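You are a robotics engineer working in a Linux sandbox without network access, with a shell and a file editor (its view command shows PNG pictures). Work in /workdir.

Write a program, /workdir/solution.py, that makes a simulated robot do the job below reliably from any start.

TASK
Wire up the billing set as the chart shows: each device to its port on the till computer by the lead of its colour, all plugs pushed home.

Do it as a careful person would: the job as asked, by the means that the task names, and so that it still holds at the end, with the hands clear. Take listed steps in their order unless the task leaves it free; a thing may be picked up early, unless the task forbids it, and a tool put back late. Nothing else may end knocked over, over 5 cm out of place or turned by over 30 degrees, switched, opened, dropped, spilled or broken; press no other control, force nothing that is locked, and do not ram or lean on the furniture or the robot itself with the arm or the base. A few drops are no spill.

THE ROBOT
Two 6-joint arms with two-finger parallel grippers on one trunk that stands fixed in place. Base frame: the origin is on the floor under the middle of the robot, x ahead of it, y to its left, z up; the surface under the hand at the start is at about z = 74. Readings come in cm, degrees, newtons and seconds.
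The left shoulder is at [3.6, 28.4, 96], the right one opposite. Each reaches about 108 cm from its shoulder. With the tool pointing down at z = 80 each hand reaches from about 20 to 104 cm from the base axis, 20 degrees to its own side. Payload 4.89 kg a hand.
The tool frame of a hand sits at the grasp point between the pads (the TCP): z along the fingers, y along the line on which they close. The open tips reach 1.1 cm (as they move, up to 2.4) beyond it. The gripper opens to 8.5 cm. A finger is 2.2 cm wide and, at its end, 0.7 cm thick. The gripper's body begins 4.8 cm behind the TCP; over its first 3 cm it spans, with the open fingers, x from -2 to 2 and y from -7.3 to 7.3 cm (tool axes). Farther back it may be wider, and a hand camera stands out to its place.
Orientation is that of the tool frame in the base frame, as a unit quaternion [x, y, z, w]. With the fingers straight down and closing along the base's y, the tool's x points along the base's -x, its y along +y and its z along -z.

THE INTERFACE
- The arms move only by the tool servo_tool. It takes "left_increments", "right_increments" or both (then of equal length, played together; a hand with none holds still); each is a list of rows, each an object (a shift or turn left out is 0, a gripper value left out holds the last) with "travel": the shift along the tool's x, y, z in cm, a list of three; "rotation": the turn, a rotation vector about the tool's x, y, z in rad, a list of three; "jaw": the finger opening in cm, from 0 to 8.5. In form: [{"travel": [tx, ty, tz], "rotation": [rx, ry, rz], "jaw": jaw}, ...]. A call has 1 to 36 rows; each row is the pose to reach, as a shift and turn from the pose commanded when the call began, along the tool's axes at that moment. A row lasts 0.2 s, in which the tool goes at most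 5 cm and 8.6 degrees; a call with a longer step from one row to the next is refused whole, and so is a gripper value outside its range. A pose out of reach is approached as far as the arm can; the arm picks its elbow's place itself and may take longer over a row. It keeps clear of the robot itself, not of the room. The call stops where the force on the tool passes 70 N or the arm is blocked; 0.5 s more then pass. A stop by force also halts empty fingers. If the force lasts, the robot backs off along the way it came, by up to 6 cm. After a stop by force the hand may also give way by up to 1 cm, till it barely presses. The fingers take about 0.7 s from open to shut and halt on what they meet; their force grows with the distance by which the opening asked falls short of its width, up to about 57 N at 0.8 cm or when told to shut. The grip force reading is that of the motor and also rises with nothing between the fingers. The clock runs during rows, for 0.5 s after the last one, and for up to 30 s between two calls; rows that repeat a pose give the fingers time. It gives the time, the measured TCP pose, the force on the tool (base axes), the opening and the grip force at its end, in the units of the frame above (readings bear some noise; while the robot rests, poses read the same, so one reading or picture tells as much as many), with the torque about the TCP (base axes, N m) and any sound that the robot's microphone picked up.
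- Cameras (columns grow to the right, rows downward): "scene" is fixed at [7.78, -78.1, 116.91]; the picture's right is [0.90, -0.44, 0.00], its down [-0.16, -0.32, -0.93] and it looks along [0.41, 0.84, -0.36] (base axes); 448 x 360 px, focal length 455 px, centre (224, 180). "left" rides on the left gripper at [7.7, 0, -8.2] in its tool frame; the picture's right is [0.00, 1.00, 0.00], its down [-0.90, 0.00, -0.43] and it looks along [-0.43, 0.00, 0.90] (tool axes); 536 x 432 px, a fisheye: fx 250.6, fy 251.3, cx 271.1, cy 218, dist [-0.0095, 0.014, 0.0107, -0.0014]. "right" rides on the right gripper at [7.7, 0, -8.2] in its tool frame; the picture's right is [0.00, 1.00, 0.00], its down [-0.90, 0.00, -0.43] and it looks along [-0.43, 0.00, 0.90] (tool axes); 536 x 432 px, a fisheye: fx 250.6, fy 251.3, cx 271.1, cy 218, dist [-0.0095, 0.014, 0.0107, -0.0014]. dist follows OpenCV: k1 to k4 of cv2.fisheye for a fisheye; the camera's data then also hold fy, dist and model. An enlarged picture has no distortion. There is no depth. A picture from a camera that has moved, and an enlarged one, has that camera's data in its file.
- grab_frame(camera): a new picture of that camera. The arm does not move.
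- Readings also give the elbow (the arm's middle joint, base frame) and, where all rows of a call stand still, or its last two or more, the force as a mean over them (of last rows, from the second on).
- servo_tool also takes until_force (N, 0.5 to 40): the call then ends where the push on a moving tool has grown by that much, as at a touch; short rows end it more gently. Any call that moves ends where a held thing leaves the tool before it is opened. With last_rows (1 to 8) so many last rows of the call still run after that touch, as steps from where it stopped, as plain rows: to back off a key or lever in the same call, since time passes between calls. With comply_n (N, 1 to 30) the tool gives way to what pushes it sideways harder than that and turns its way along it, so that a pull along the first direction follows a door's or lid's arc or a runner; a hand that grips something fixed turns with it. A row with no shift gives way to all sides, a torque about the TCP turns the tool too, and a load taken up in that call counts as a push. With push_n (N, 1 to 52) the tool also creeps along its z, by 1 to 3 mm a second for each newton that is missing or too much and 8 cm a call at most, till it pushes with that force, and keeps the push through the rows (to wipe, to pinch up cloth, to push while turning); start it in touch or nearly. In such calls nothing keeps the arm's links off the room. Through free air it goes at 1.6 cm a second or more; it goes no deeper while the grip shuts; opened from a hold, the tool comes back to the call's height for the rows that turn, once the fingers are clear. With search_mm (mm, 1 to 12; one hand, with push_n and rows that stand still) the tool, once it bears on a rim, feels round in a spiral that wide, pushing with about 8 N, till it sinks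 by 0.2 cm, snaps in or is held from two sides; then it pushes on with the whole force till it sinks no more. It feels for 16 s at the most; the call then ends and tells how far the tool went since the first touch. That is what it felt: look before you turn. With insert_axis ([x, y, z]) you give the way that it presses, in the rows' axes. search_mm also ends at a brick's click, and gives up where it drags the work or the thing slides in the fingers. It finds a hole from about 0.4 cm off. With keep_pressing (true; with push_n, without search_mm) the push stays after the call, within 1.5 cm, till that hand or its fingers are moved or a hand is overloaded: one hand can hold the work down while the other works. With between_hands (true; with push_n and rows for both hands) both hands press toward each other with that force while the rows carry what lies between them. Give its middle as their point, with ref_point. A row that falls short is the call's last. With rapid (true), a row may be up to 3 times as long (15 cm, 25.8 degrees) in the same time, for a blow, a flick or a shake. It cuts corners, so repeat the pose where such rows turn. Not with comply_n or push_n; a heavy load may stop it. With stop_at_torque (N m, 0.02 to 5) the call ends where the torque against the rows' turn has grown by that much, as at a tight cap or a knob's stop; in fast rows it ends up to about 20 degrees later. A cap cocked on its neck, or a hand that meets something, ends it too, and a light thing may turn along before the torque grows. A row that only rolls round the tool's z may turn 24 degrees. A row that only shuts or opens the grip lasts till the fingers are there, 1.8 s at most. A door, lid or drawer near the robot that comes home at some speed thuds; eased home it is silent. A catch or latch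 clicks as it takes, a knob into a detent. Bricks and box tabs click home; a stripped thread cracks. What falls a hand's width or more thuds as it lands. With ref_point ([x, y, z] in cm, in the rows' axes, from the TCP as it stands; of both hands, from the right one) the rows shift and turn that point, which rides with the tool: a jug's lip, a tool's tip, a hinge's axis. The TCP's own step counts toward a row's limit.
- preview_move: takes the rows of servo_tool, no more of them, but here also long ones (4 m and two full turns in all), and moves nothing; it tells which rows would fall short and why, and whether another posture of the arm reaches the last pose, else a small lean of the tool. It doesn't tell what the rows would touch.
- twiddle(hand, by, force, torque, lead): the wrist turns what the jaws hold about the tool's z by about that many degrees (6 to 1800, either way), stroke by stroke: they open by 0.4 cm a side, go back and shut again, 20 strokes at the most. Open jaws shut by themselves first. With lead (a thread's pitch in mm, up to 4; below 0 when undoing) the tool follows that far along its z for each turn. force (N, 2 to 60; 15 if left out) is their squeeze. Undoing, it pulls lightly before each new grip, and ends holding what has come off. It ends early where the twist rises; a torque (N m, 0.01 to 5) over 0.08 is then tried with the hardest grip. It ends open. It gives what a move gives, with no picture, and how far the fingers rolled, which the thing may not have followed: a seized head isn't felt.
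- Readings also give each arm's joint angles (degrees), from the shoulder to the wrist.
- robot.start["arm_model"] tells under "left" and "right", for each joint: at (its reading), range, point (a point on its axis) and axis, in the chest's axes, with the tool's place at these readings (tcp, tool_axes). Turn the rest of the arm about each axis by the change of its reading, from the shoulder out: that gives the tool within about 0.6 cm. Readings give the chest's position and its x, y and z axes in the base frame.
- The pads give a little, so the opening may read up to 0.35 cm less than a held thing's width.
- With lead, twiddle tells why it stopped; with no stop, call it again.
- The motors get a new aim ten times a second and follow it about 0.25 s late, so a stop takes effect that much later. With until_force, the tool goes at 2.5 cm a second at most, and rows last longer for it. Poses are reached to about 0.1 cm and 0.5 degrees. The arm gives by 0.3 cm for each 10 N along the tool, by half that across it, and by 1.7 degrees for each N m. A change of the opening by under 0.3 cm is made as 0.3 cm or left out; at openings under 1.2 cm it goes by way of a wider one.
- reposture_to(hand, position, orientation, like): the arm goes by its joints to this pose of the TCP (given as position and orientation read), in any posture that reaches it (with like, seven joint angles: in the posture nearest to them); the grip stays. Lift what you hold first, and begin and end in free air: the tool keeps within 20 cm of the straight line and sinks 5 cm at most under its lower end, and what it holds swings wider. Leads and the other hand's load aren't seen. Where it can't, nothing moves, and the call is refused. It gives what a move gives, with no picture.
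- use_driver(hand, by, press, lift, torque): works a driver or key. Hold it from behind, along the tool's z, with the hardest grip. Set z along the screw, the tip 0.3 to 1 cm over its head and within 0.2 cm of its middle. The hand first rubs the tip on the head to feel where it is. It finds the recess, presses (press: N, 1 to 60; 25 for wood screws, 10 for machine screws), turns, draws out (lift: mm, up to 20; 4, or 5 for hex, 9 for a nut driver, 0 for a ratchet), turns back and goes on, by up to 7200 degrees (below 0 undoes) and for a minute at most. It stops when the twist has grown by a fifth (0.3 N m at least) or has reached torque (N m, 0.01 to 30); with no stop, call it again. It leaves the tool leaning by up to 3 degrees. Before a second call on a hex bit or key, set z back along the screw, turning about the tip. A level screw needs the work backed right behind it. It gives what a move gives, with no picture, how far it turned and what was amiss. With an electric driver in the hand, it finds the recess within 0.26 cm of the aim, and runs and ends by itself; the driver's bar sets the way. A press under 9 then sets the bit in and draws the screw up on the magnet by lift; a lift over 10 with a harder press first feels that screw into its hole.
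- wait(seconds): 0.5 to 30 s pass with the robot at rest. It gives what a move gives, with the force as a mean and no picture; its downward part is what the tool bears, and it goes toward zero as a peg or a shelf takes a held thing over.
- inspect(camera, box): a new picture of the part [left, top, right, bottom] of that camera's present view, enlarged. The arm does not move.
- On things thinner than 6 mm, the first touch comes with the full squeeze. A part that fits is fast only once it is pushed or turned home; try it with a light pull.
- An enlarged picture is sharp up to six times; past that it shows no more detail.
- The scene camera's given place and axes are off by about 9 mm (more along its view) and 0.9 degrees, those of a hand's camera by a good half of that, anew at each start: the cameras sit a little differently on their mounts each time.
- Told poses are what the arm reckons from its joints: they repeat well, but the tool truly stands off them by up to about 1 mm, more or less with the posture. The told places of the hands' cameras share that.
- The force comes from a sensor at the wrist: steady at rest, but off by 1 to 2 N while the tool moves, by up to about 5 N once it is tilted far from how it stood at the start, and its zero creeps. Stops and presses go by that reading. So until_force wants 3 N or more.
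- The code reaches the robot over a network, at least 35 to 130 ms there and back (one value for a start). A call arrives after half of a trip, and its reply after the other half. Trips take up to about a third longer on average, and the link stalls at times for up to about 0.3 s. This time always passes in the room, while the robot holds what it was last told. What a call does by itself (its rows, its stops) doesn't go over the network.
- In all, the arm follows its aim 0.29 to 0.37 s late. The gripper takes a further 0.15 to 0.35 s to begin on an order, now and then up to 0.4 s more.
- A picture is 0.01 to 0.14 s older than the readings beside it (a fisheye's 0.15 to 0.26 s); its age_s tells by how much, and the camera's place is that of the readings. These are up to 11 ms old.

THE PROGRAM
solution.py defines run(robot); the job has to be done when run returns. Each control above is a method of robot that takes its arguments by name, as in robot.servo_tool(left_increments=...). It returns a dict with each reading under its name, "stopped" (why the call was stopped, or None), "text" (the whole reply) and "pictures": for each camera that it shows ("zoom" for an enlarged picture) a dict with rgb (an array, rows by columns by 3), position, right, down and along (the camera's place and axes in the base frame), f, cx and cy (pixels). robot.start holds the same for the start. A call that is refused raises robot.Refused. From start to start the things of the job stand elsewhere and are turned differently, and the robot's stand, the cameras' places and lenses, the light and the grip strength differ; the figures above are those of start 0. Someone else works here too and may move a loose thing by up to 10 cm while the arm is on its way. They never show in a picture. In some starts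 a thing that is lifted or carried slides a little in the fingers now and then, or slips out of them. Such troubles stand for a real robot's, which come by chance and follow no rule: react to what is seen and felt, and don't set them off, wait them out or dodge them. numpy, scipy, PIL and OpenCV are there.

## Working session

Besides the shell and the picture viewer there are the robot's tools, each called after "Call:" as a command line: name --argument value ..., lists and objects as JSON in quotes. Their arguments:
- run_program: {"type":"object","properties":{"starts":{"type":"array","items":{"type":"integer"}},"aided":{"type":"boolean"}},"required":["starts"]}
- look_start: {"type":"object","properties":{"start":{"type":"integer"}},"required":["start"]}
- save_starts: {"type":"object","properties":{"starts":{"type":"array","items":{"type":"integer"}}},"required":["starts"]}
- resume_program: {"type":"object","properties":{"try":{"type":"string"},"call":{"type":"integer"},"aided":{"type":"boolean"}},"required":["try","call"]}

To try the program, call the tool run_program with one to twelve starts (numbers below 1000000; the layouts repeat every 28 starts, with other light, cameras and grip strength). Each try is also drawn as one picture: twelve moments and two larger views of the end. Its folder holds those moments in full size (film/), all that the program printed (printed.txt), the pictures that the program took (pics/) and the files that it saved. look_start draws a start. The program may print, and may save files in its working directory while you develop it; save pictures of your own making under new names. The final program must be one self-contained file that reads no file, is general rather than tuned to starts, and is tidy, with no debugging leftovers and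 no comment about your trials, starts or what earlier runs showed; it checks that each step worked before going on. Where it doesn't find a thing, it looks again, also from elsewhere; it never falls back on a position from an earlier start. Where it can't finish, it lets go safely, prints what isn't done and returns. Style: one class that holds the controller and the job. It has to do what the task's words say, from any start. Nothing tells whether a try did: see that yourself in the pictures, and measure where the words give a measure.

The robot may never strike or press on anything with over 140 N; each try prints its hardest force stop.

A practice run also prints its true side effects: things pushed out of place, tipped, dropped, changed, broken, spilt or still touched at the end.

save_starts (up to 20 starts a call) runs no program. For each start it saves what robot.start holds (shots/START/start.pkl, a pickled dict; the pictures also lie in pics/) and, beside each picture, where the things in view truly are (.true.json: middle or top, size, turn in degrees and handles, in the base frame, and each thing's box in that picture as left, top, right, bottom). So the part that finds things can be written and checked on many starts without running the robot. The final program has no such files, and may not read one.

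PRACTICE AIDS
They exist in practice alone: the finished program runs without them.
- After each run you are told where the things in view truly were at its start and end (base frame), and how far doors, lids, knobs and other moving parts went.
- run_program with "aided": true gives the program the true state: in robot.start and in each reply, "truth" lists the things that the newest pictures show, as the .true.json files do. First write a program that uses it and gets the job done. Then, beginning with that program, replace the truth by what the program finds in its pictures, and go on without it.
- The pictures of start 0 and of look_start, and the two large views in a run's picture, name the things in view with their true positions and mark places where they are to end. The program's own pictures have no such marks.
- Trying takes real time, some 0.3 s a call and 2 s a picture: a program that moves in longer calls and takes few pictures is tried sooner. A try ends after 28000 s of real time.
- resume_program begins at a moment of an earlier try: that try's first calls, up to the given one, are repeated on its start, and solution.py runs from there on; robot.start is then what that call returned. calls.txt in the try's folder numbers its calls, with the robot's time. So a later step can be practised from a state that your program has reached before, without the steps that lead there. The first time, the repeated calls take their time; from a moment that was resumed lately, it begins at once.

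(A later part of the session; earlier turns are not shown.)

```bash
cd /workdir && wc -l src/*.py && cat src/a_head.py
```

```text
  273 src/a_head.py
  147 src/b_table.py
  146 src/b_ugrip.py
   82 src/b_vhold.py
  224 src/c_core.py
  554 src/d_job.py
   61 src/z_dev.py
 1487 total
"""Wire up the billing set: each device to its port on the till, by the lead of its colour.

Lengths are in cm and angles in degrees, in the base frame unless a name says otherwise.
A "place" is (x, y, yaw) on the table. A plug's yaw points along its tip, a socket's into it.
"""
import collections
import itertools

import cv2
import numpy as np
from scipy.optimize import least_squares
from scipy.sparse import coo_matrix
from scipy.sparse.csgraph import dijkstra
from scipy.spatial.transform import Rotation

HANDS = ("left", "right")
SIDE = {"left": 1, "right": -1}
OTHER = {"left": "right", "right": "left"}
UP = np.array([0.0, 0.0, 1.0])

# The billing set. Every socket sits under a label in the colour of its lead.
TABLE_Z, SOCKET_Z, LABEL_Z = 74.0, 76.2, 77.7
LABEL_SIZE = (3.35, 0.97)
PORTS = {"red": 8.0, "blue": 4.0, "white": 0.0, "green": -4.0, "yellow": -8.0}
COLOURS = tuple(PORTS)
ENDS = ("device", "till")
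DEVICE = {"red": "reader", "blue": "printer", "white": "power supply", "green": "display",
          "yellow": "card terminal"}
DEVICE_HAND = {"red": "left", "blue": "left", "white": "right", "green": "right", "yellow": "right"}
LABEL_CHROMA = {"red": (0.55, -0.05), "blue": (-0.2, 0.35), "white": (0.0, 0.0),
                "green": (-0.4, -0.35), "yellow": (0.15, -1.1)}
RIM = {"red": (1.4, 0.63), "blue": (1.4, 0.63), "white": (0.72, 0.72), "green": (1.6, 0.63),
       "yellow": (1.37, 0.965)}
# Housings as blocks of (setback from the face, depth, width, height).
BLOCKS = {"till": [(0, 12.6, 20.8, 5.4)], "blue": [(0, 12.5, 10.5, 10.7)],
          "red": [(0, 9.5, 7, 5.4), (2.5, 6, 7, 13.5)],
          "green": [(0, 9.5, 7, 5.4), (2.5, 5, 12, 18)],
          "yellow": [(0, 11.5, 6.8, 5.9)], "white": [(0, 12, 5.2, 4.8)]}

# The gripper fits before the reader's socket only if the printer's is this far from it.
PRINTER_SPACING = 12.8

# Plugs as (width, thickness, length of the metal tip).
PLUG = {"red": (1.7, 1.1, 0.9), "blue": (1.7, 1.1, 0.9), "white": (1.3, 1.3, 0.9),
        "green": (2.0, 1.2, 0.9), "yellow": (1.6, 1.4, 1.3)}
BODY, CABLE = 2.8, 0.4
LEAD_SPAN = 44.0
LYING_Z = TABLE_Z + 0.6
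CELL = 0.1

# What hinders a grasp or snarls a lead is rated; at this rating the lead is moved first.
TOO_AWKWARD = 8.0

# The gripper.
CAMERA_IN_TOOL = np.array([7.7, 0.0, -8.2])
FINGERTIP = 2.43
TILT = 9.0
GAPE = 1.1
CARRYING_Z = 85.0
ARM_BASE = {hand: np.array([6.0, SIDE[hand] * 42.0]) for hand in HANDS}


def heading(yaw):
    """The level unit vector that points at this yaw."""
    return np.array([np.cos(np.radians(yaw)), np.sin(np.radians(yaw)), 0.0])


def wrap(angle):
    return (angle + 180) % 360 - 180


def level_axes(yaw):
    """Columns ahead, left and up of something that stands level at this yaw."""
    return np.stack([heading(yaw), heading(yaw + 90), UP], axis=1)


def tool_axes(yaw, tilt):
    """Fingers down and leaning towards yaw by tilt, with the camera behind them."""
    lean = Rotation.from_euler("y", -tilt, degrees=True).as_matrix()
    return level_axes(yaw) @ lean @ np.diag([-1.0, 1.0, -1.0])


def located(place, z, local):
    """Points given as (ahead, left, up) of a place at height z."""
    return np.array([place[0], place[1], z]) + np.asarray(local, float) @ level_axes(place[2]).T


def beside(place, offset):
    """The place that lies this far to the left of another."""
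    return np.array([*located(place, 0, [0, offset, 0])[:2], place[2]])


def viewpoint(target, distance, yaw, tilt, off_axis=24):
    """The tool's pose that shows a point from this distance, clear of the fingers."""
    axes = tool_axes(yaw, tilt)
    eye = target - distance * tool_axes(yaw, tilt + off_axis)[:, 2]
    return eye - axes @ CAMERA_IN_TOOL, axes


def remounted(view, mount):
    """The view with its camera shifted by mount[:3] and turned by mount[3:], in tool axes."""
    tool = view["tool"][1]
    turn = Rotation.from_rotvec(tool @ mount[3:]).as_matrix()
    return {**view, "eye": view["told"][0] + tool @ mount[:3], "axes": view["told"][1] @ turn.T}


def project(view, points):
    local = (points - view["eye"]) @ view["axes"].T
    return view["centre"] + view["f"] * local[..., :2] / np.maximum(local[..., 2:], 1e-3)


def sample(image, pixels):
    """The image's values at a grid of pixel positions; NaN outside of it."""
    grid = pixels.reshape(-1, pixels.shape[-2], 2).astype(np.float32)
    values = cv2.remap(image, grid, None, cv2.INTER_LINEAR, borderValue=(np.nan,) * 4)
    return values.reshape(pixels.shape[:-1] + image.shape[2:])


def tint(rgb, colour):
    """How strongly each pixel shows this colour."""
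    red, green, blue = np.moveaxis(rgb, -1, 0)
    if colour == "white":
        return rgb.min(axis=-1)
    return {"red": red - (green + blue) / 2, "blue": blue - (red + green) / 2,
            "green": green - (red + blue) / 2, "yellow": (red + green) / 2 - blue}[colour]


def chroma(rgb):
    """Colour without brightness: the logarithms of red and blue over green."""
    level = np.log(rgb + 8)
    return level[..., [0, 2]] - level[..., [1]]


def label_maps(view, place, reach):
    """Try a label at each point of a grid round a place.

    Gives the points, how much brighter a label there is than its surround, and its chroma.
    """
    step = 0.1
    ahead, left = np.meshgrid(np.arange(-reach[0], reach[0], 0.2),
                              np.arange(-reach[1], reach[1], step), indexing="ij")
    points = located(place, LABEL_Z, np.stack([ahead, left, 0 * left], axis=-1))

    def band(*heights):
        return np.mean([sample(view["rgb"], project(view, points + UP * z)) for z in heights], 0)

    def patch(image, width, offset=0.0):
        count = int(width / step) | 1
        mean = cv2.filter2D(image, -1, np.full((1, count), 1 / count))
        return np.roll(mean, round(offset / step), axis=1)

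    upper, lower = band(0.15, 0.33), band(-0.15, -0.33)
    middle = (upper + lower) / 2
    inside = np.array([patch(middle, 1, offset) for offset in (-1.1, 0, 1.1)]
                      + [patch(upper, 3), patch(lower, 3)])
    around = np.array([patch(band(0.8), 3), patch(band(-0.8, -0.95), 3),
                       patch(middle, 0.3, 2), patch(middle, 0.3, -2)])
    contrast = np.log((inside.max(-1).min(0) + 15) / (around.max(-1).max(0) + 15))
    contrast[:, :22] = contrast[:, -22:] = np.nan
    return points, contrast, chroma(inside.mean(0))


def find_labels(view, place, reach, row, shades, turns=(0, -8, 8, -18, 18)):
    """The best score and place of a row {colour: offset} of labels near a place."""
    best = (-np.inf, place)
    for turn in turns:
        yaw = place[2] + turn
        points, contrast, shade = label_maps(view, (*place[:2], yaw), np.add(reach, (0, 2.2)))
        total = 0
        for colour, offset in row.items():
            miss = np.linalg.norm(shade - shades[colour], axis=-1)
            score = np.tanh(2 * contrast) * np.exp(-(miss / (0.2 + 0.4 * np.hypot(*shades[colour]))) ** 2)
            score = np.fmax(score, 0)
            give = np.ones((2 * round(abs(offset) / 3) + 1, 2 * round(abs(offset)) + 1), np.uint8)
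            score = 0.8 * cv2.dilate(score, give) + 0.2 * score
            total = total + np.roll(score, -round(offset / 0.1), axis=1)
        index = np.unravel_index(total.argmax(), total.shape)
        if total[index] > best[0]:
            best = (total[index], np.array([*points[index][:2], yaw]))
    return best


def find_edges(view, image, segments, span):
    """Look for the outline of a bright thing across the given segments (n, 2, 3).

    The segments run anticlockwise as the camera sees them. Gives for each a pixel on the
    outermost strong edge, the outward normal there, and the edge's steepness.
    """
    ends = project(view, segments)
    along = ends[:, 1] - ends[:, 0]
    normal = along[:, ::-1] * (-1, 1) / np.linalg.norm(along, axis=1, keepdims=True)
    line = ends[:, :1] + np.linspace(0, 1, 16)[:, None] * along[:, None]
    offsets = np.linspace(span, -span, 61)
    profile = sample(image, line[:, :, None] + offsets[:, None] * normal[:, None, None]).mean(1)
    slope = np.nan_to_num(np.gradient(profile, axis=1)) / (span / 30)
    found = np.zeros(len(slope))
    for k, rise in enumerate(slope):
        first = peak = np.argmax(rise >= 0.6 * rise.max())
        while peak + 1 < len(rise) and rise[peak + 1] >= 0.6 * rise.max():
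            peak += 1
        found[k] = np.average(offsets[first:peak + 1],
                              weights=np.maximum(rise[first:peak + 1] - 0.6 * rise.max(), 1e-6))
    return ends.mean(1) + found[:, None] * normal, normal, slope.max(1)


def edge_misses(view, segments, edges):
    """How far, in pixels, each segment lies from the edge that was found for it."""
    return ((project(view, segments.mean(1)) - edges[0]) * edges[1]).sum(1)


def label_outline(place):
    """Eight segments on a label's edge."""
    w, h = np.divide(LABEL_SIZE, 2)
    stops = np.linspace(0.2 - w, w - 0.2, 4)
    half = [((0, a, h), (0, b, h)) for a, b in zip(stops, stops[1:])]
    half = np.array(half + [((0, w, h - 0.15), (0, w, 0.15 - h))])
    return located(place, LABEL_Z, np.concatenate([half, -half]))


def label_edges(view, place, colour, slack):
    """The edges of a label that is expected within slack of a place."""
    span = slack * view["f"] / np.linalg.norm(located(place, LABEL_Z, [0, 0, 0]) - view["eye"])
    return find_edges(view, tint(view["rgb"], colour), label_outline(place), span)


def fit_labels(view, place, row):
    """Refine the place of a row of labels by their edges; gives it and the misfit in cm."""
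    scale = np.linalg.norm(located(place, LABEL_Z, [0, 0, 0]) - view["eye"]) / view["f"]

    def misses(trial):
        return np.concatenate([edge_misses(view, label_outline(beside(trial, row[colour])), found)
                               for colour, found in edges.items()]) * scale

    for slack in (0.35, 0.22):
        edges = {colour: label_edges(view, beside(place, offset), colour, slack)
                 for colour, offset in row.items()}
        fit = least_squares(misses, place, loss="soft_l1", f_scale=0.03)
        place = fit.x
    return place, np.median(abs(fit.fun))


def label_shade(view, place):
    """The mean chroma of the middle of the label at a place."""
    left, up = np.meshgrid(np.linspace(-0.9, 0.9, 31), (-0.33, -0.15, 0.15, 0.33))
    points = located(place, LABEL_Z, np.stack([0 * left, left, up], axis=-1))
    return chroma(sample(view["rgb"], project(view, points)).mean((0, 1)))


def fit_mount(views, places):
    """Fit a camera's mount and the till's place to views of the till's labels.

    Each view may also be a little off by itself. Gives the mount, the place and the misfit in cm.
    """
    sightings = [{} for _ in views]
    for (view, place, edges), colour in itertools.product(zip(views, places, sightings), COLOURS):
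        score, label = find_labels(view, beside(place, PORTS[colour]), (2.5, 1.5), {colour: 0},
                                   LABEL_CHROMA, turns=(0,))
        if score > 0.15:
            edges[colour] = label_edges(view, fit_labels(view, label, {colour: 0})[0], colour, 0.25)

    def misses(trial):
        errors, own = [], trial[9:].reshape(-1, 6)
        for view, edges, extra in zip(views, sightings, own):
            view = remounted(view, trial[:6] + extra)
            scale = np.linalg.norm(located(trial[6:9], LABEL_Z, [0, 0, 0]) - view["eye"]) / view["f"]
            errors += [edge_misses(view, label_outline(beside(trial[6:9], PORTS[colour])), found) * scale
                       for colour, found in edges.items()]
        return np.concatenate(errors + [trial[:6] * np.repeat((0.01, 1.0), 3),
                                        (own * np.repeat((0.4, 12), 3)).ravel()])

    start = np.r_[np.zeros(6), np.mean(places, axis=0), np.zeros(6 * len(views))]
    fit = least_squares(misses, start, loss="soft_l1", f_scale=0.03, x_scale="jac")
    return fit.x[:6], fit.x[6:9], np.median(abs(fit.fun)) + abs(fit.x[9:]).max() / 10
```

```bash
cd /workdir && cat src/d_job.py
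```

```text
    # ----- the leads on the table -----

    def survey(self, shift):
        """Look down on the counter with both cameras; note where the plugs and cables lie."""
        spots = {hand: np.array([shift[0], shift[1] + SIDE[hand] * 17 - 3, 0]) for hand in HANDS}
        self.move({hand: (located(self.counter, 95, spot - (7.5, 0, 0)), tool_axes(0, 0))
                   for hand, spot in spots.items()}, dict.fromkeys(HANDS, 8.5), hold=2)
        self.read_table([self.look(hand, located(self.counter, TABLE_Z, spot - (11, 0, 0)), 35)
                         for hand, spot in spots.items()])

    def read_table(self, views):
        """Work out from a left and a right view where each lead lies, and which others lie on it."""
        self.grid = grid = table_grid(self.counter[:2] - (31, 38), self.counter[:2] + (8, 34.5))
        eyes = [view["eye"] for view in views]
        left, right = (lead_masks(view, grid) for view in views)
        on_left = grid[..., 1] > np.mean(eyes, axis=0)[1]
        masks = {colour: np.where(on_left, left[colour], right[colour]) for colour in COLOURS}
        self.others = {colour: other_leads(masks, colour) for colour in COLOURS}
        self.plugs, self.courses, self.covers = {}, {}, {}
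        for colour in COLOURS:
            seated = [self.seat_of(colour, end) for end in ENDS if (colour, end) in self.filled]
            plugs = [place for place in find_plugs(masks[colour], grid, colour, eyes)
                     if clearance(located(place, LYING_Z, [[0, 0, 0]]), self.blocks()) > 0][:2 - len(seated)]
            while len(plugs + seated) < 2:
                bulk = cv2.blur(masks[colour], (15, 15))
                start = (plugs + seated + [grid.reshape(-1, 3)[bulk.argmax()]])[0]
                guess = guess_plug(masks, grid, colour, start)
                self.note("guess", colour, guess)
                if guess is None:
                    break
                plugs.append(guess)
            self.plugs[colour], self.covers[colour] = sorted(plugs, key=lambda place: -place[1]), []
            if len(plugs + seated) == 2:
                self.courses[colour] = trace_cable(masks, grid, colour, *self.plugs[colour], *seated)
                self.covers[colour] = covered_by(masks, grid, colour, self.courses[colour])

    def loop(self, colour):
        """The course of a lead between its sockets, as it lies or as it is going to."""
        if colour in self.courses and not self.open_ends(colour):
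            return self.courses[colour]
        return loop_between([self.socket(colour, end) for end in ENDS])

    def wired(self):
        return [colour for colour in COLOURS if not self.open_ends(colour)]

    def loops_over(self, colour, earlier=()):
        """The wired leads that lie on this one, and those of the earlier leads that are going to."""
        points = self.courses[colour][::20] if colour in self.courses else self.plugs[colour]
        return ([other for other in self.covers[colour] if other in self.wired()]
                + [other for other in earlier if max(depth_in(self.loop(other), point) for point in points) > 0])

    def near_loop(self, place, earlier=()):
        """Whether the fingers might catch the loop of a wired or an earlier lead at a place."""
        axis = located(place, 0, patch_points((-0.3, 0.6, 1.5), [0]))
        return any(distance_to(self.loop(other), axis) < (2.4 if other in earlier else 1.6)
                   for other in [*self.wired(), *earlier])

    def on_counter(self, place):
        return -27 < place[0] - self.counter[0] < 0 and -31 < place[1] - self.counter[1] < 31

    # ----- planning -----

    def can_take(self, hand, place, width, margin=0.0):
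        """Whether the housings and the arm's own base leave room to take something at a place."""
        position, axes = grasp_pose(place, 0.35)
        wrist = (position - 27 * axes[:, 2])[:2] - ARM_BASE[hand]
        return (28.5 + 2 * margin < np.linalg.norm(wrist) < 85
                and abs(wrap(place[2]) - bearing(wrist)) < 160 and abs(wrap(place[2])) < 175
                and clearance(position + gripper_points(width + GAPE) @ axes.T, self.blocks()) > 0.4 + margin)

    def snag(self, colour, place, width):
        """How much the other leads hinder a grasp at a place, and whether one has failed there."""
        plugs = [(plug, plug_block(other)) for other, places in self.plugs.items() for plug in places
                 if other != colour or np.linalg.norm((plug - place)[:2]) > 1.5]
        crowd = crowding(self.others[colour], self.grid, place, width)
        buried = overlaid(self.others[colour], self.grid, place, width)
        missed = any(np.linalg.norm((place - other)[:2]) < 1.5 for other in self.missed)
        barred = clearance(finger_points(place, width), plugs) < 0.05 or (width == CABLE and crowd > 0.1)
        return TOO_AWKWARD * (1.5 * barred + buried + missed) + min(crowd, 1.5)

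    def snarl(self, colour, plugs, loops):
        """How badly a lead with these loose plugs would be caught, once wired, on the loops over it.

        It can be drawn out from under them, unless a plug lies within one.
        """
        if len(plugs) == 2 and not any(depth_in(self.loop(other), plug) > 0 for other in loops for plug in plugs):
            return 0.0
        sockets = [self.socket(colour, end)[1] for end in ENDS]
        ends = [plug[1] for plug in plugs] + [self.socket(colour, end)[1] for end in ENDS if (colour, end) in self.filled]
        strands = [self.socket(other, end)[1] for other in loops for end in ENDS]
        detour = 2 * (np.ptp(sockets + [y for y in strands if min(ends) - 2 < y < max(ends) + 2]) - np.ptp(sockets))
        return bool(loops) + detour / 10 + TOO_AWKWARD * (np.ptp(sockets) + detour > LEAD_SPAN - 2)

    def exposure(self, colour, plugs, earlier=()):
        """How badly the loops of the wired and the earlier leads hinder a lead with these loose plugs."""
        return (self.snarl(colour, plugs, self.loops_over(colour, earlier))
                + 3.5 * sum(self.near_loop(plug, earlier) for plug in plugs))

    def grasps(self, colour, plugs, earlier=(), margin=0.0):
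        """How awkward it is to wire a lead with these loose plugs, and which hand takes which."""
        width = PLUG[colour][0]
        if len(plugs) == 2 and abs(plugs[0][1] - plugs[1][1]) > 28:
            choices = [dict(zip(HANDS, sorted(plugs, key=lambda plug: -plug[1])))]
        else:
            choices = [{hand: plug} for hand in HANDS for plug in plugs]

        def cost(choice):
            return sum(self.snag(colour, plug, width) + 1.5 * TOO_AWKWARD * (not self.can_take(hand, plug, width, margin))
                       + (len(choice) == 1) * self.single_handed(colour, hand, plug) for hand, plug in choice.items())

        best = min(choices, key=cost)
        return cost(best) + self.exposure(colour, plugs, earlier), best

    def takeable(self, colour):
        holds = self.grasps(colour, self.plugs[colour])[1]
        return all(self.can_take(hand, plug, PLUG[colour][0]) for hand, plug in holds.items())

    def single_handed(self, colour, hand, plug):
        """The drawback of wiring just one plug with this hand: it should suit the plug's and the socket's side."""
        return (len(self.open_ends(colour)) - SIDE[hand] * plug[1] / 30
                + 2 * (self.end_for(colour, hand) == "device" and hand != DEVICE_HAND[colour]))

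    def end_for(self, colour, hand):
        """The end of a lead that this hand is to plug in."""
        return self.open_ends(colour)[0 if hand == DEVICE_HAND[colour] else -1]

    def order_cost(self, order):
        """How awkward it is to wire the leads in this order, as each one's loop falls on the later ones."""
        cost = 0.0
        for k, colour in enumerate(order):
            plugs = self.plugs[colour]
            cost += (self.exposure(colour, plugs, order[:k]) + 3 * len(set(self.covers[colour]) & set(order[k:]))
                     + k * (0.03 * (plugs[0][0] + plugs[-1][0] - 2 * self.counter[0]) + 2 * (len(self.open_ends(colour)) == 1)))
        return cost

    def best_order(self):
        """The best order for the loose leads; the reader's has to wait for the printer to move."""
        ready = [colour for colour in COLOURS if self.plugs[colour] and colour in self.places]
        waiting = self.printer_excess() > 0.8
        first = {colour: min(self.grasps(colour, self.plugs[colour])[0], TOO_AWKWARD) / 6 + self.setbacks[colour]
                 for colour in ready if not (waiting and colour == "red")}
        orders = [order for order in itertools.permutations(ready) if order and order[0] in first
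                  and not (waiting and "red" in order and "blue" in order[order.index("red"):])]
        best = min(orders, key=lambda order: first[order[0]] + self.order_cost(order), default=())
        self.note("order", "".join(str(c)[0] for c in best), self.order_cost(best), {c[0]: v for c, v in first.items()}, {c[0]: "".join(o[0] for o in v) for c, v in self.covers.items() if v})  # dev
        return best

    def tug_holds(self, colour):
        """Where a hand could take a lead: the effort, the hand, the place, its width and how far along it is."""
        course = self.courses[colour]
        arc = arc_lengths(course)
        holds = [(plug, PLUG[colour][0], length) for plug, length in zip(self.plugs[colour], (0, arc[-1]))]
        for k in np.searchsorted(arc, np.arange(6, arc[-1] - 7, 2.5)):
            yaw = bearing(course[k - 6] - course[k + 6])
            holds += [(np.array([*course[k, :2], wrap(yaw + turn)]), CABLE, arc[k]) for turn in (0, 180)]
        for (place, width, length), hand in itertools.product(holds, HANDS):
            effort = (self.snag(colour, place, width) + 2 * (width == CABLE) + abs(place[2]) / 60
                      + max(-SIDE[hand] * place[1], 0) / 5)
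            if effort < TOO_AWKWARD and self.can_take(hand, place, width) and not self.near_loop(place):
                yield effort, hand, place, width, length

    def tug_cost(self, colour, earlier, place, target, length):
        """How awkward a lead is left by drawing the point this far along it from a place to a target."""
        course, plugs = self.courses[colour], self.plugs[colour]
        whole, path = arc_lengths(course)[-1], np.linspace(place, target, 20)[3:]
        ends = [drawn_along(end, place, target, part)
                for end, part in zip([*plugs, course[-1]], (length, whole - length))]
        slack = max(whole - np.linalg.norm((ends[0] - ends[1])[:2]), 0)
        taut = len(plugs) == 1 and (ends.pop() != course[-1]).any()
        if (taut or not all(map(self.on_counter, ends))
                or any(distance_to(self.loop(other), path) < 1.8 for other in self.wired())):
            return np.inf
        crossed = sum(distance_to(self.courses[other], path) < 0.8 for other in earlier if other in self.courses)
        return (self.grasps(colour, ends, earlier, 1.2)[0] + 3 * crossed + slack * len(plugs) ** 2 / 10
                + sum(self.snag(colour, end, PLUG[colour][0] + 1) for end in ends) / 3)

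    def tug_plans(self, colour, earlier):
        """Ways to draw a lead to where its plugs are free, also of the earlier leads' loops, the best first.

        Each is its cost, the hand, the place and width of what that takes, and the place to draw it to.
        """
        plans, limit = [], self.grasps(colour, self.plugs[colour], earlier)[0] + 3 + self.setbacks[colour]
        for effort, hand, place, width, length in sorted(self.tug_holds(colour), key=lambda hold: hold[0]):
            least = min([plan[0] + 2 for plan in plans] + [limit])
            for distance, way in itertools.product((4, 7, 10, 14, 19, 25), range(0, 360, 20)):
                target, cost = place + distance * heading(way), effort + distance / 5
                if width != CABLE:
                    target[2] = bearing(target - self.courses[colour][0 if length else -1])
                if cost < least and self.on_counter(target) and self.can_take(hand, target, width, 0.5):
                    cost += self.tug_cost(colour, earlier, place, target, length)
                    if cost < least:
                        least = cost
                        plans.append((cost, hand, place, width, target))
        return sorted(plans, key=lambda plan: plan[0])

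    # ----- taking and leaving -----

    def take(self, colour, holds, width):
        """Close the hands on a lead at {hand: place}, on its plugs or, if that thin, its cable."""
        cable = width == CABLE
        tilt = 2.0 if cable else TILT
        goals = {hand: raised(grasp_pose(place, 0, tilt), 11) for hand, place in holds.items()}
        failed = [hand for hand, pose in goals.items() if not self.reaches(hand, pose, raised(pose, -11))]
        if failed: self.note("NO REACH", failed, holds)  # dev
        idle = {hand: self.parked(hand) for hand in HANDS if hand not in holds}
        if failed or not self.move({**goals, **idle}, dict.fromkeys(holds, width + GAPE), hold=2):
            self.missed += [holds[hand] for hand in failed or holds]
            return False
        places = {}
        for hand, place in holds.items():
            places[hand], crowd = self.look_closely(hand, colour, place, width)
            if places[hand] is None:
                self.note("NOT SEEN CLOSE", hand, colour, place)
                self.missed.append(place)
                return False
            goals[hand] = grasp_pose(places[hand], 0.08 if cable else 0.6 if crowd > 0.1 else 0.33, tilt)
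        self.move({hand: raised(pose, 2) for hand, pose in goals.items()}, hold=0)
        if not self.move(goals, step=0.5, until_force=10):
            failed = [max(goals, key=lambda hand: self.force(hand)[2])]
        if all(self.pose(hand)[0][2] < pose[0][2] + 0.25 for hand, pose in goals.items()):
            self.shut(goals)
            failed = [hand for hand in goals if abs(self.width(hand) - width) > (0.25 if cable else 0.14)]
        if failed or max(self.pose(hand)[0][2] for hand in goals) > 76.9: self.note("grasp", colour, failed, {hand: (self.width(hand), self.pose(hand)[0][2]) for hand in goals})  # dev
        if failed:
            self.missed += [places[hand] for hand in failed]
            self.release(dict.fromkeys(goals, width + GAPE))
        elif not cable:
            for hand, place in places.items():
                self.note_grip(hand, colour, place, TABLE_Z + PLUG[colour][1] / 2)
        return not failed

    def look_closely(self, hand, colour, place, width):
        """The exact place of the plug or cable under a hand, or None, and how crowded it is there."""
        view = self.look(hand, located(place, LYING_Z, [0, 0, 0]), 19)
        grid = table_grid(place[:2] - 6, place[:2] + 6)
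        masks = lead_masks(view, grid)
        found = (find_cable(masks[colour], grid, place) if width == CABLE else
                 [align_front(masks[colour], grid, seen, colour, view["eye"])
< truncated lines 240-286 >
... colour, earlier, cost, hand, place, width, target)
        if self.take(colour, {hand: place}, width):
            position, axes = self.aim[hand]
            self.move({hand: (position + 1.8 * UP, axes)}, step=1, hold=0)
            turned = level_axes(target[2] - place[2]) @ axes
            self.move({hand: (position + np.r_[(target - place)[:2], 1.8], turned)}, step=0.5, hold=0, until_force=5)
            self.move({hand: self.at_height(hand, position[2] + 0.2)}, step=0.5, until_force=6)
            self.release({hand: width + GAPE})
        return True

    def make_way(self, order):
        """Tug a lead that the first one's loop would catch, or cover where it can't be taken; tells whether one was."""
        for k, colour in enumerate(order[1:], 1):
            plugs = self.plugs[colour]
            caught = self.exposure(colour, plugs, order[:1]) - self.exposure(colour, plugs) > 2.5
            stuck = order[0] in self.loops_over(colour, order[:1]) and not self.takeable(colour)
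            if (caught or stuck) and self.tugs[colour] < 4 and self.tug(colour, order[:k]):
                self.tugs[colour] += 1
                return True
        return False

    def lay_down(self, colour, hand):
        """Put the plug that a hand holds on a free spot of the table nearby."""
        here, width = self.aim[hand][0], PLUG[colour][0]
        spots = [np.array([here[0] + x, here[1] + y, 0.0]) for x in range(-12, 1) for y in range(-8, 9)]
        spots = [spot for spot in spots if self.on_counter(spot) and self.can_take(hand, spot, width, 3)]
        self.note("LAY DOWN", colour, hand, self.grips[hand])
        if spots:
            spot = min(spots, key=lambda spot: np.linalg.norm((spot - here)[:2]) + 4 * self.snag(colour, spot, width + 1)
                       + 30 * self.near_loop(spot))
            self.convey({hand: raised(grasp_pose(spot, 0), 4)}, until_force=8)
        self.move({hand: self.at_height(hand, TABLE_Z + FINGERTIP + 0.4)}, step=0.5, until_force=4)
        self.release({hand: width + GAPE})

    def lift_out(self, colour):
        """Lift the held lead, and draw it out from under the loops of the leads already wired."""
        loops = self.loops_over(colour)
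        self.note("lift", colour, self.covers[colour], self.snarl(colour, self.plugs[colour], loops))
        poses = {hand: raised(self.aim[hand], 3.5) for hand in self.grips}
        self.convey(poses)
        if len(self.grips) == 2 and loops and not self.snarl(colour, self.plugs[colour], loops):
            clear = min([self.loop(other)[:, 0].min() - 5 for other in loops] + [self.counter[0] - 20])
            clear = max(clear, 26, self.counter[0] - 27)
            x = {hand: min(self.aim[hand][0][0], clear) for hand in HANDS}
            half = np.sqrt((LEAD_SPAN - 1.6) ** 2 - (x["left"] - x["right"]) ** 2) / 2
            across = bearing((x["left"] - x["right"], 2 * half))
            middle = np.clip(np.mean([self.aim[hand][0][1] for hand in HANDS]),
                             0.9 * (26 - x["right"]), 0.9 * (x["left"] - 26))
            drawn = {hand: (np.array([x[hand], middle + SIDE[hand] * half, poses[hand][0][2]]),
                            tool_axes(across + 90 * (SIDE[hand] - 1), TILT)) for hand in HANDS}
            if self.convey(drawn, until_force=5):
                poses = drawn
        if self.grips:
            front = min(place[0] for place in self.places.values()) - 8
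            self.convey({hand: (np.array([min(position[0], front), position[1], CARRYING_Z]), axes)
                         for hand, (position, axes) in poses.items() if hand in self.grips})

    # ----- plugging -----

    def present(self, colour, end, hand):
        """Bring a hand's plug over the place before a socket, and the other hand out of its way."""
        socket, other = self.socket(colour, end), OTHER[hand]
        aside = self.parked(other)
        if other in self.grips:
            apart = max(27, np.ptp([self.socket(colour, either)[1] for either in ENDS]))
            aside = np.array([self.counter[0] - 10, socket[1] + SIDE[other] * apart, CARRYING_Z]), tool_axes(0, TILT)
        self.convey({hand: raised(plugging_pose(socket, self.grips[hand], 7), 6.5), other: aside})

    def sight(self, colour, end, hand, gap, reach, tolerance=0.33):
        """Hold the plug's tip this far before its socket and see where both are; tells whether it did."""
        socket, gap = self.socket(colour, end), gap + PLUG[colour][2]
        if hand in self.grips:
            self.move({hand: plugging_pose(socket, self.grips[hand], gap)}, step=0.5, hold=2, until_force=12)
        if hand not in self.grips or self.reading["stopped"]:
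            return False
        view = self.look(hand, located(socket, SOCKET_Z, [-gap / 2 - 1.4, 0, 0]), 18)
        score, place = find_rim(view, socket, colour, reach)
        shade = label_shade(view, place)
        label = min(COLOURS, key=lambda other: np.linalg.norm(shade - self.shades[hand][other]))
        self.note("RIM" if score < 0.6 or label != colour else "rim", colour, end, score, label, (place - socket)[:2])  # dev
        if score < 0.3 or label != colour:
            return False
        self.set_socket(colour, end, place)
        self.follow_grip(hand, view, colour, tolerance)
        return True

    def approach(self, colour, end, hand):
        """Bring a plug right before its socket, looking for that anew if it has moved; tells whether it is there."""
        for _ in range(2):
            self.present(colour, end, hand)
            if self.sight(colour, end, hand, 3.5, 1.5) and self.sight(colour, end, hand, 1.3, 0.5):
                return True
            if hand not in self.grips or not self.find_again(hand, colour, end) or hand not in self.grips:
                break
        return False

    def push(self, colour, end, hand, gap):
        """Push the plug in from this gap till it snaps home; if it bears on the rim, feel for the hole.

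        A light device slides back to the rail behind it first; after a long way it is drawn out again.
        """
        socket = self.socket(colour, end)
        ahead = heading(socket[2])
        home, axes = plugging_pose(socket, self.grips[hand], 0)
        if not self.move({hand: (home - gap * ahead, axes)}, step=1, hold=2):
            return False
        home = home + self.aim[hand][0] - self.pose(hand)[0]
        rest, load, snapped, moved, slid = self.force(hand), 0.0, False, True, 0.0
        trace = []  # dev
        while moved and load < 39 and gap > -12 and not snapped and hand in self.grips:
            gap -= 0.45 if load < 6 else 0.25
            moved = self.move({hand: (home - gap * ahead, axes)}, step=0.25, touching=True)
            load, snapped = (rest - self.force(hand)) @ ahead, self.heard_snap()
            if load < 12:
                slid = max((self.pose(hand)[0] - home) @ ahead + 0.5, 0)
            trace.append(f"{(self.pose(hand)[0] - home) @ ahead:.1f}:{load:.0f}")  # dev
        self.move({hand: self.pose(hand)}, touching=True)
        if not snapped and hand in self.grips:
            self.move({hand: self.aim[hand]}, touching=True, push_n=48, search_mm=5, insert_axis=(ahead @ axes).tolist())
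            snapped = self.heard_snap()
            self.aim[hand] = self.pose(hand)
            trace.append(f"SEARCH {(self.pose(hand)[0] - home) @ level_axes(socket[2])} {self.reading.get('heard')} {self.reading['stopped']}")  # dev
        self.note("push" if snapped else "PUSH FAILED", colour, end, " ".join(trace))
        self.set_socket(colour, end, socket + slid * ahead)
        if snapped and slid > 3.5:
            self.draw_aside(colour, end, hand, (3 - slid) * ahead)
        return snapped

    def heard_snap(self):
        return "snap" in str(self.reading.get("heard"))

    def draw_aside(self, colour, end, hand, shift):
        """Slide a device over the table by the seated plug that a hand holds."""
        self.move({hand: (self.aim[hand][0] + shift, self.aim[hand][1])}, step=0.25, touching=True)
        self.set_socket(colour, end, self.socket(colour, end) + shift)

    def leave(self, colour, end, hand):
        """Let go of a seated plug; the printer is first drawn aside by it if the reader needs room."""
        excess = self.printer_excess()
        if (colour, end) == ("blue", "device") and self.filled[colour, end] and excess > 0.3:
            self.draw_aside(colour, end, hand, min(excess, 2.5) * heading(self.places[colour][2] + 90))
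        self.release({hand: PLUG[colour][0] + 0.8})


    def plug_in(self, colour, end, hand):
        """Put the plug that a hand holds into a socket; if that fails twice, the plug is laid down.

        One that neither snaps home nor comes free again is left in the socket, to be checked.
        """
        for _ in range(2 * self.approach(colour, end, hand)):
            _, _, up, pitch = self.grips[hand]
            if not (-3.0 < up < -1.3 and -22 < pitch < 16):
                break
            snapped = self.push(colour, end, hand, PLUG[colour][2] + 0.5)
            if not snapped:
                self.move({hand: (self.aim[hand][0] - 1.5 * heading(self.socket(colour, end)[2]), self.aim[hand][1])}, step=0.5)
            if snapped or not self.sight(colour, end, hand, 1.3, 1.2, 0.12):
                self.filled[colour, end] = snapped
                self.leave(colour, end, hand)
                return
        if hand in self.grips:
            self.lay_down(colour, hand)

    def take_seated(self, colour, end, hand, gap):
        """Close a hand on a plug that sticks in its socket, this far from home."""
        place, width = self.seat_of(colour, end, gap), PLUG[colour][0]
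        position, axes = grasp_pose(place, SOCKET_Z - TABLE_Z - 0.3)
        self.move({hand: (position + (-3, 0, 12), axes), OTHER[hand]: self.parked(OTHER[hand])}, {hand: width + GAPE})
        if self.move({hand: (position + (-0.4, 0, 2.5), axes)}, step=0.5, until_force=8):
            if self.move({hand: (position, axes)}, step=0.5, until_force=8):
                self.shut([hand])
        self.note("take seated", colour, end, gap, self.width(hand))
        if abs(self.width(hand) - width) > 0.2:
            self.release({hand: width + 0.8})
            return False
        self.note_grip(hand, colour, place, SOCKET_Z)
        return True

    def wire(self, order):
        """One go at the first of these leads: free it or the others, or take its loose plugs and put them in."""
        colour = order[0]
        awkward, holds = self.grasps(colour, self.plugs[colour])
        tugged = awkward >= TOO_AWKWARD and self.tug(colour)
        if not tugged and self.make_way(order):
            return
        if not tugged and self.takeable(colour) and self.take(colour, holds, PLUG[colour][0]):
            self.lift_out(colour)
            for hand in (DEVICE_HAND[colour], OTHER[DEVICE_HAND[colour]]):
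                if hand in self.grips:
                    self.plug_in(colour, self.end_for(colour, hand), hand)
        if self.open_ends(colour):
            self.setbacks[colour] += 0.5 if tugged else 1

    def check(self, colour, end):
        """See whether a plug is home; one that isn't is pushed again or counted as loose."""
        hand, snapped, best = DEVICE_HAND[colour], self.filled[colour, end], (0.0, 0.0)
        for yaw in (0, 22, -22):
            socket = self.socket(colour, end)
            target = located(socket, LABEL_Z, [0, 0, 0])
            self.move({hand: viewpoint(target, 21, socket[2] + yaw, 16), OTHER[hand]: self.parked(OTHER[hand])},
                      {hand: 8.5}, hold=2)
            view = self.look(hand, target - (1, 0, 1), 12)
            contrast, place = find_labels(view, socket, (1.5, 1.5), {colour: 0}, self.shades[hand], turns=(0,))
            place, misfit = fit_labels(view, place, {colour: 0})
            place[2] = socket[2]
            score, gap = plug_gap(view, place, colour)
            rim = find_rim(view, place, colour, 0.3)[0]
            self.note("check" if contrast > 0.2 and misfit < 0.08 and score > 0.3 and gap < 0.3 and rim < 0.5 else "CHECK", colour, end, place - socket, contrast, misfit, rim, score, gap)
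            if contrast < 0.1 or misfit > 0.08:
                continue
            if rim > 0.85:
                del self.filled[colour, end]
                return False
            if score > 0.25 and gap < (0.4 if snapped else 0.1):
                self.filled[colour, end] = True
                return True
            self.set_socket(colour, end, place)
            best = max(best, (score, gap))
        if snapped and best[0] <= 0.25:
            return True
        del self.filled[colour, end]
        if self.take_seated(colour, end, hand, best[1]):
            self.push(colour, end, hand, best[1])
            self.filled[colour, end] = True
            self.leave(colour, end, hand)
        return False

    def work(self):
        """Wire one lead after another, till all plugs are seen to be home."""
        self.find_counter()
        for hand in HANDS:
            self.calibrate(hand)
        shifts = itertools.cycle(((3, 6), (-3, -6), (0, 0)))
        shift = (0, 0)
        for _ in range(30):
            self.find_set()
            complete = len(self.filled) == len(COLOURS) * len(ENDS)
            doubtful = sorted((key for key, sure in self.filled.items() if complete or not sure),
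                              key=lambda key: -self.socket(*key)[1])
            if all([self.check(*key) for key in doubtful]) and complete:
                return True
            if self.printer_excess() > 0.8 and self.filled.get(("blue", "device")):
                if self.take_seated("blue", "device", "left", 0):
                    self.leave("blue", "device", "left")
            self.survey(shift)
            order = self.best_order()
            if order:
                self.wire(order)
            if not order or self.open_ends(order[0]):
                shift = next(shifts)
        return False

    def run(self):
        """Do the job, take the hands away, and tell what is left undone."""
        try:
            done = self.work()
        except (RuntimeError, self.robot.Refused) as error:
            done = False
            print(f"Stopped: {error}")
        for hand in list(self.grips):
            self.move({hand: self.at_height(hand, TABLE_Z + FINGERTIP + 0.4)}, step=0.5, until_force=4)
            self.release({hand: 3.0})
        self.move({hand: self.at_height(hand, 102) for hand in HANDS})
        self.move({hand: self.parked(hand) for hand in HANDS})
        for colour, end in itertools.product(COLOURS, ENDS):
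            if not self.filled.get((colour, end)):
                print(f"Not done: the {colour} lead is not home in the {DEVICE[colour] if end == 'device' else end}.")
        if not done and sum(self.filled.values()) == len(COLOURS) * len(ENDS):
            print("Not done: some plugs could not be seen to be home.")
```

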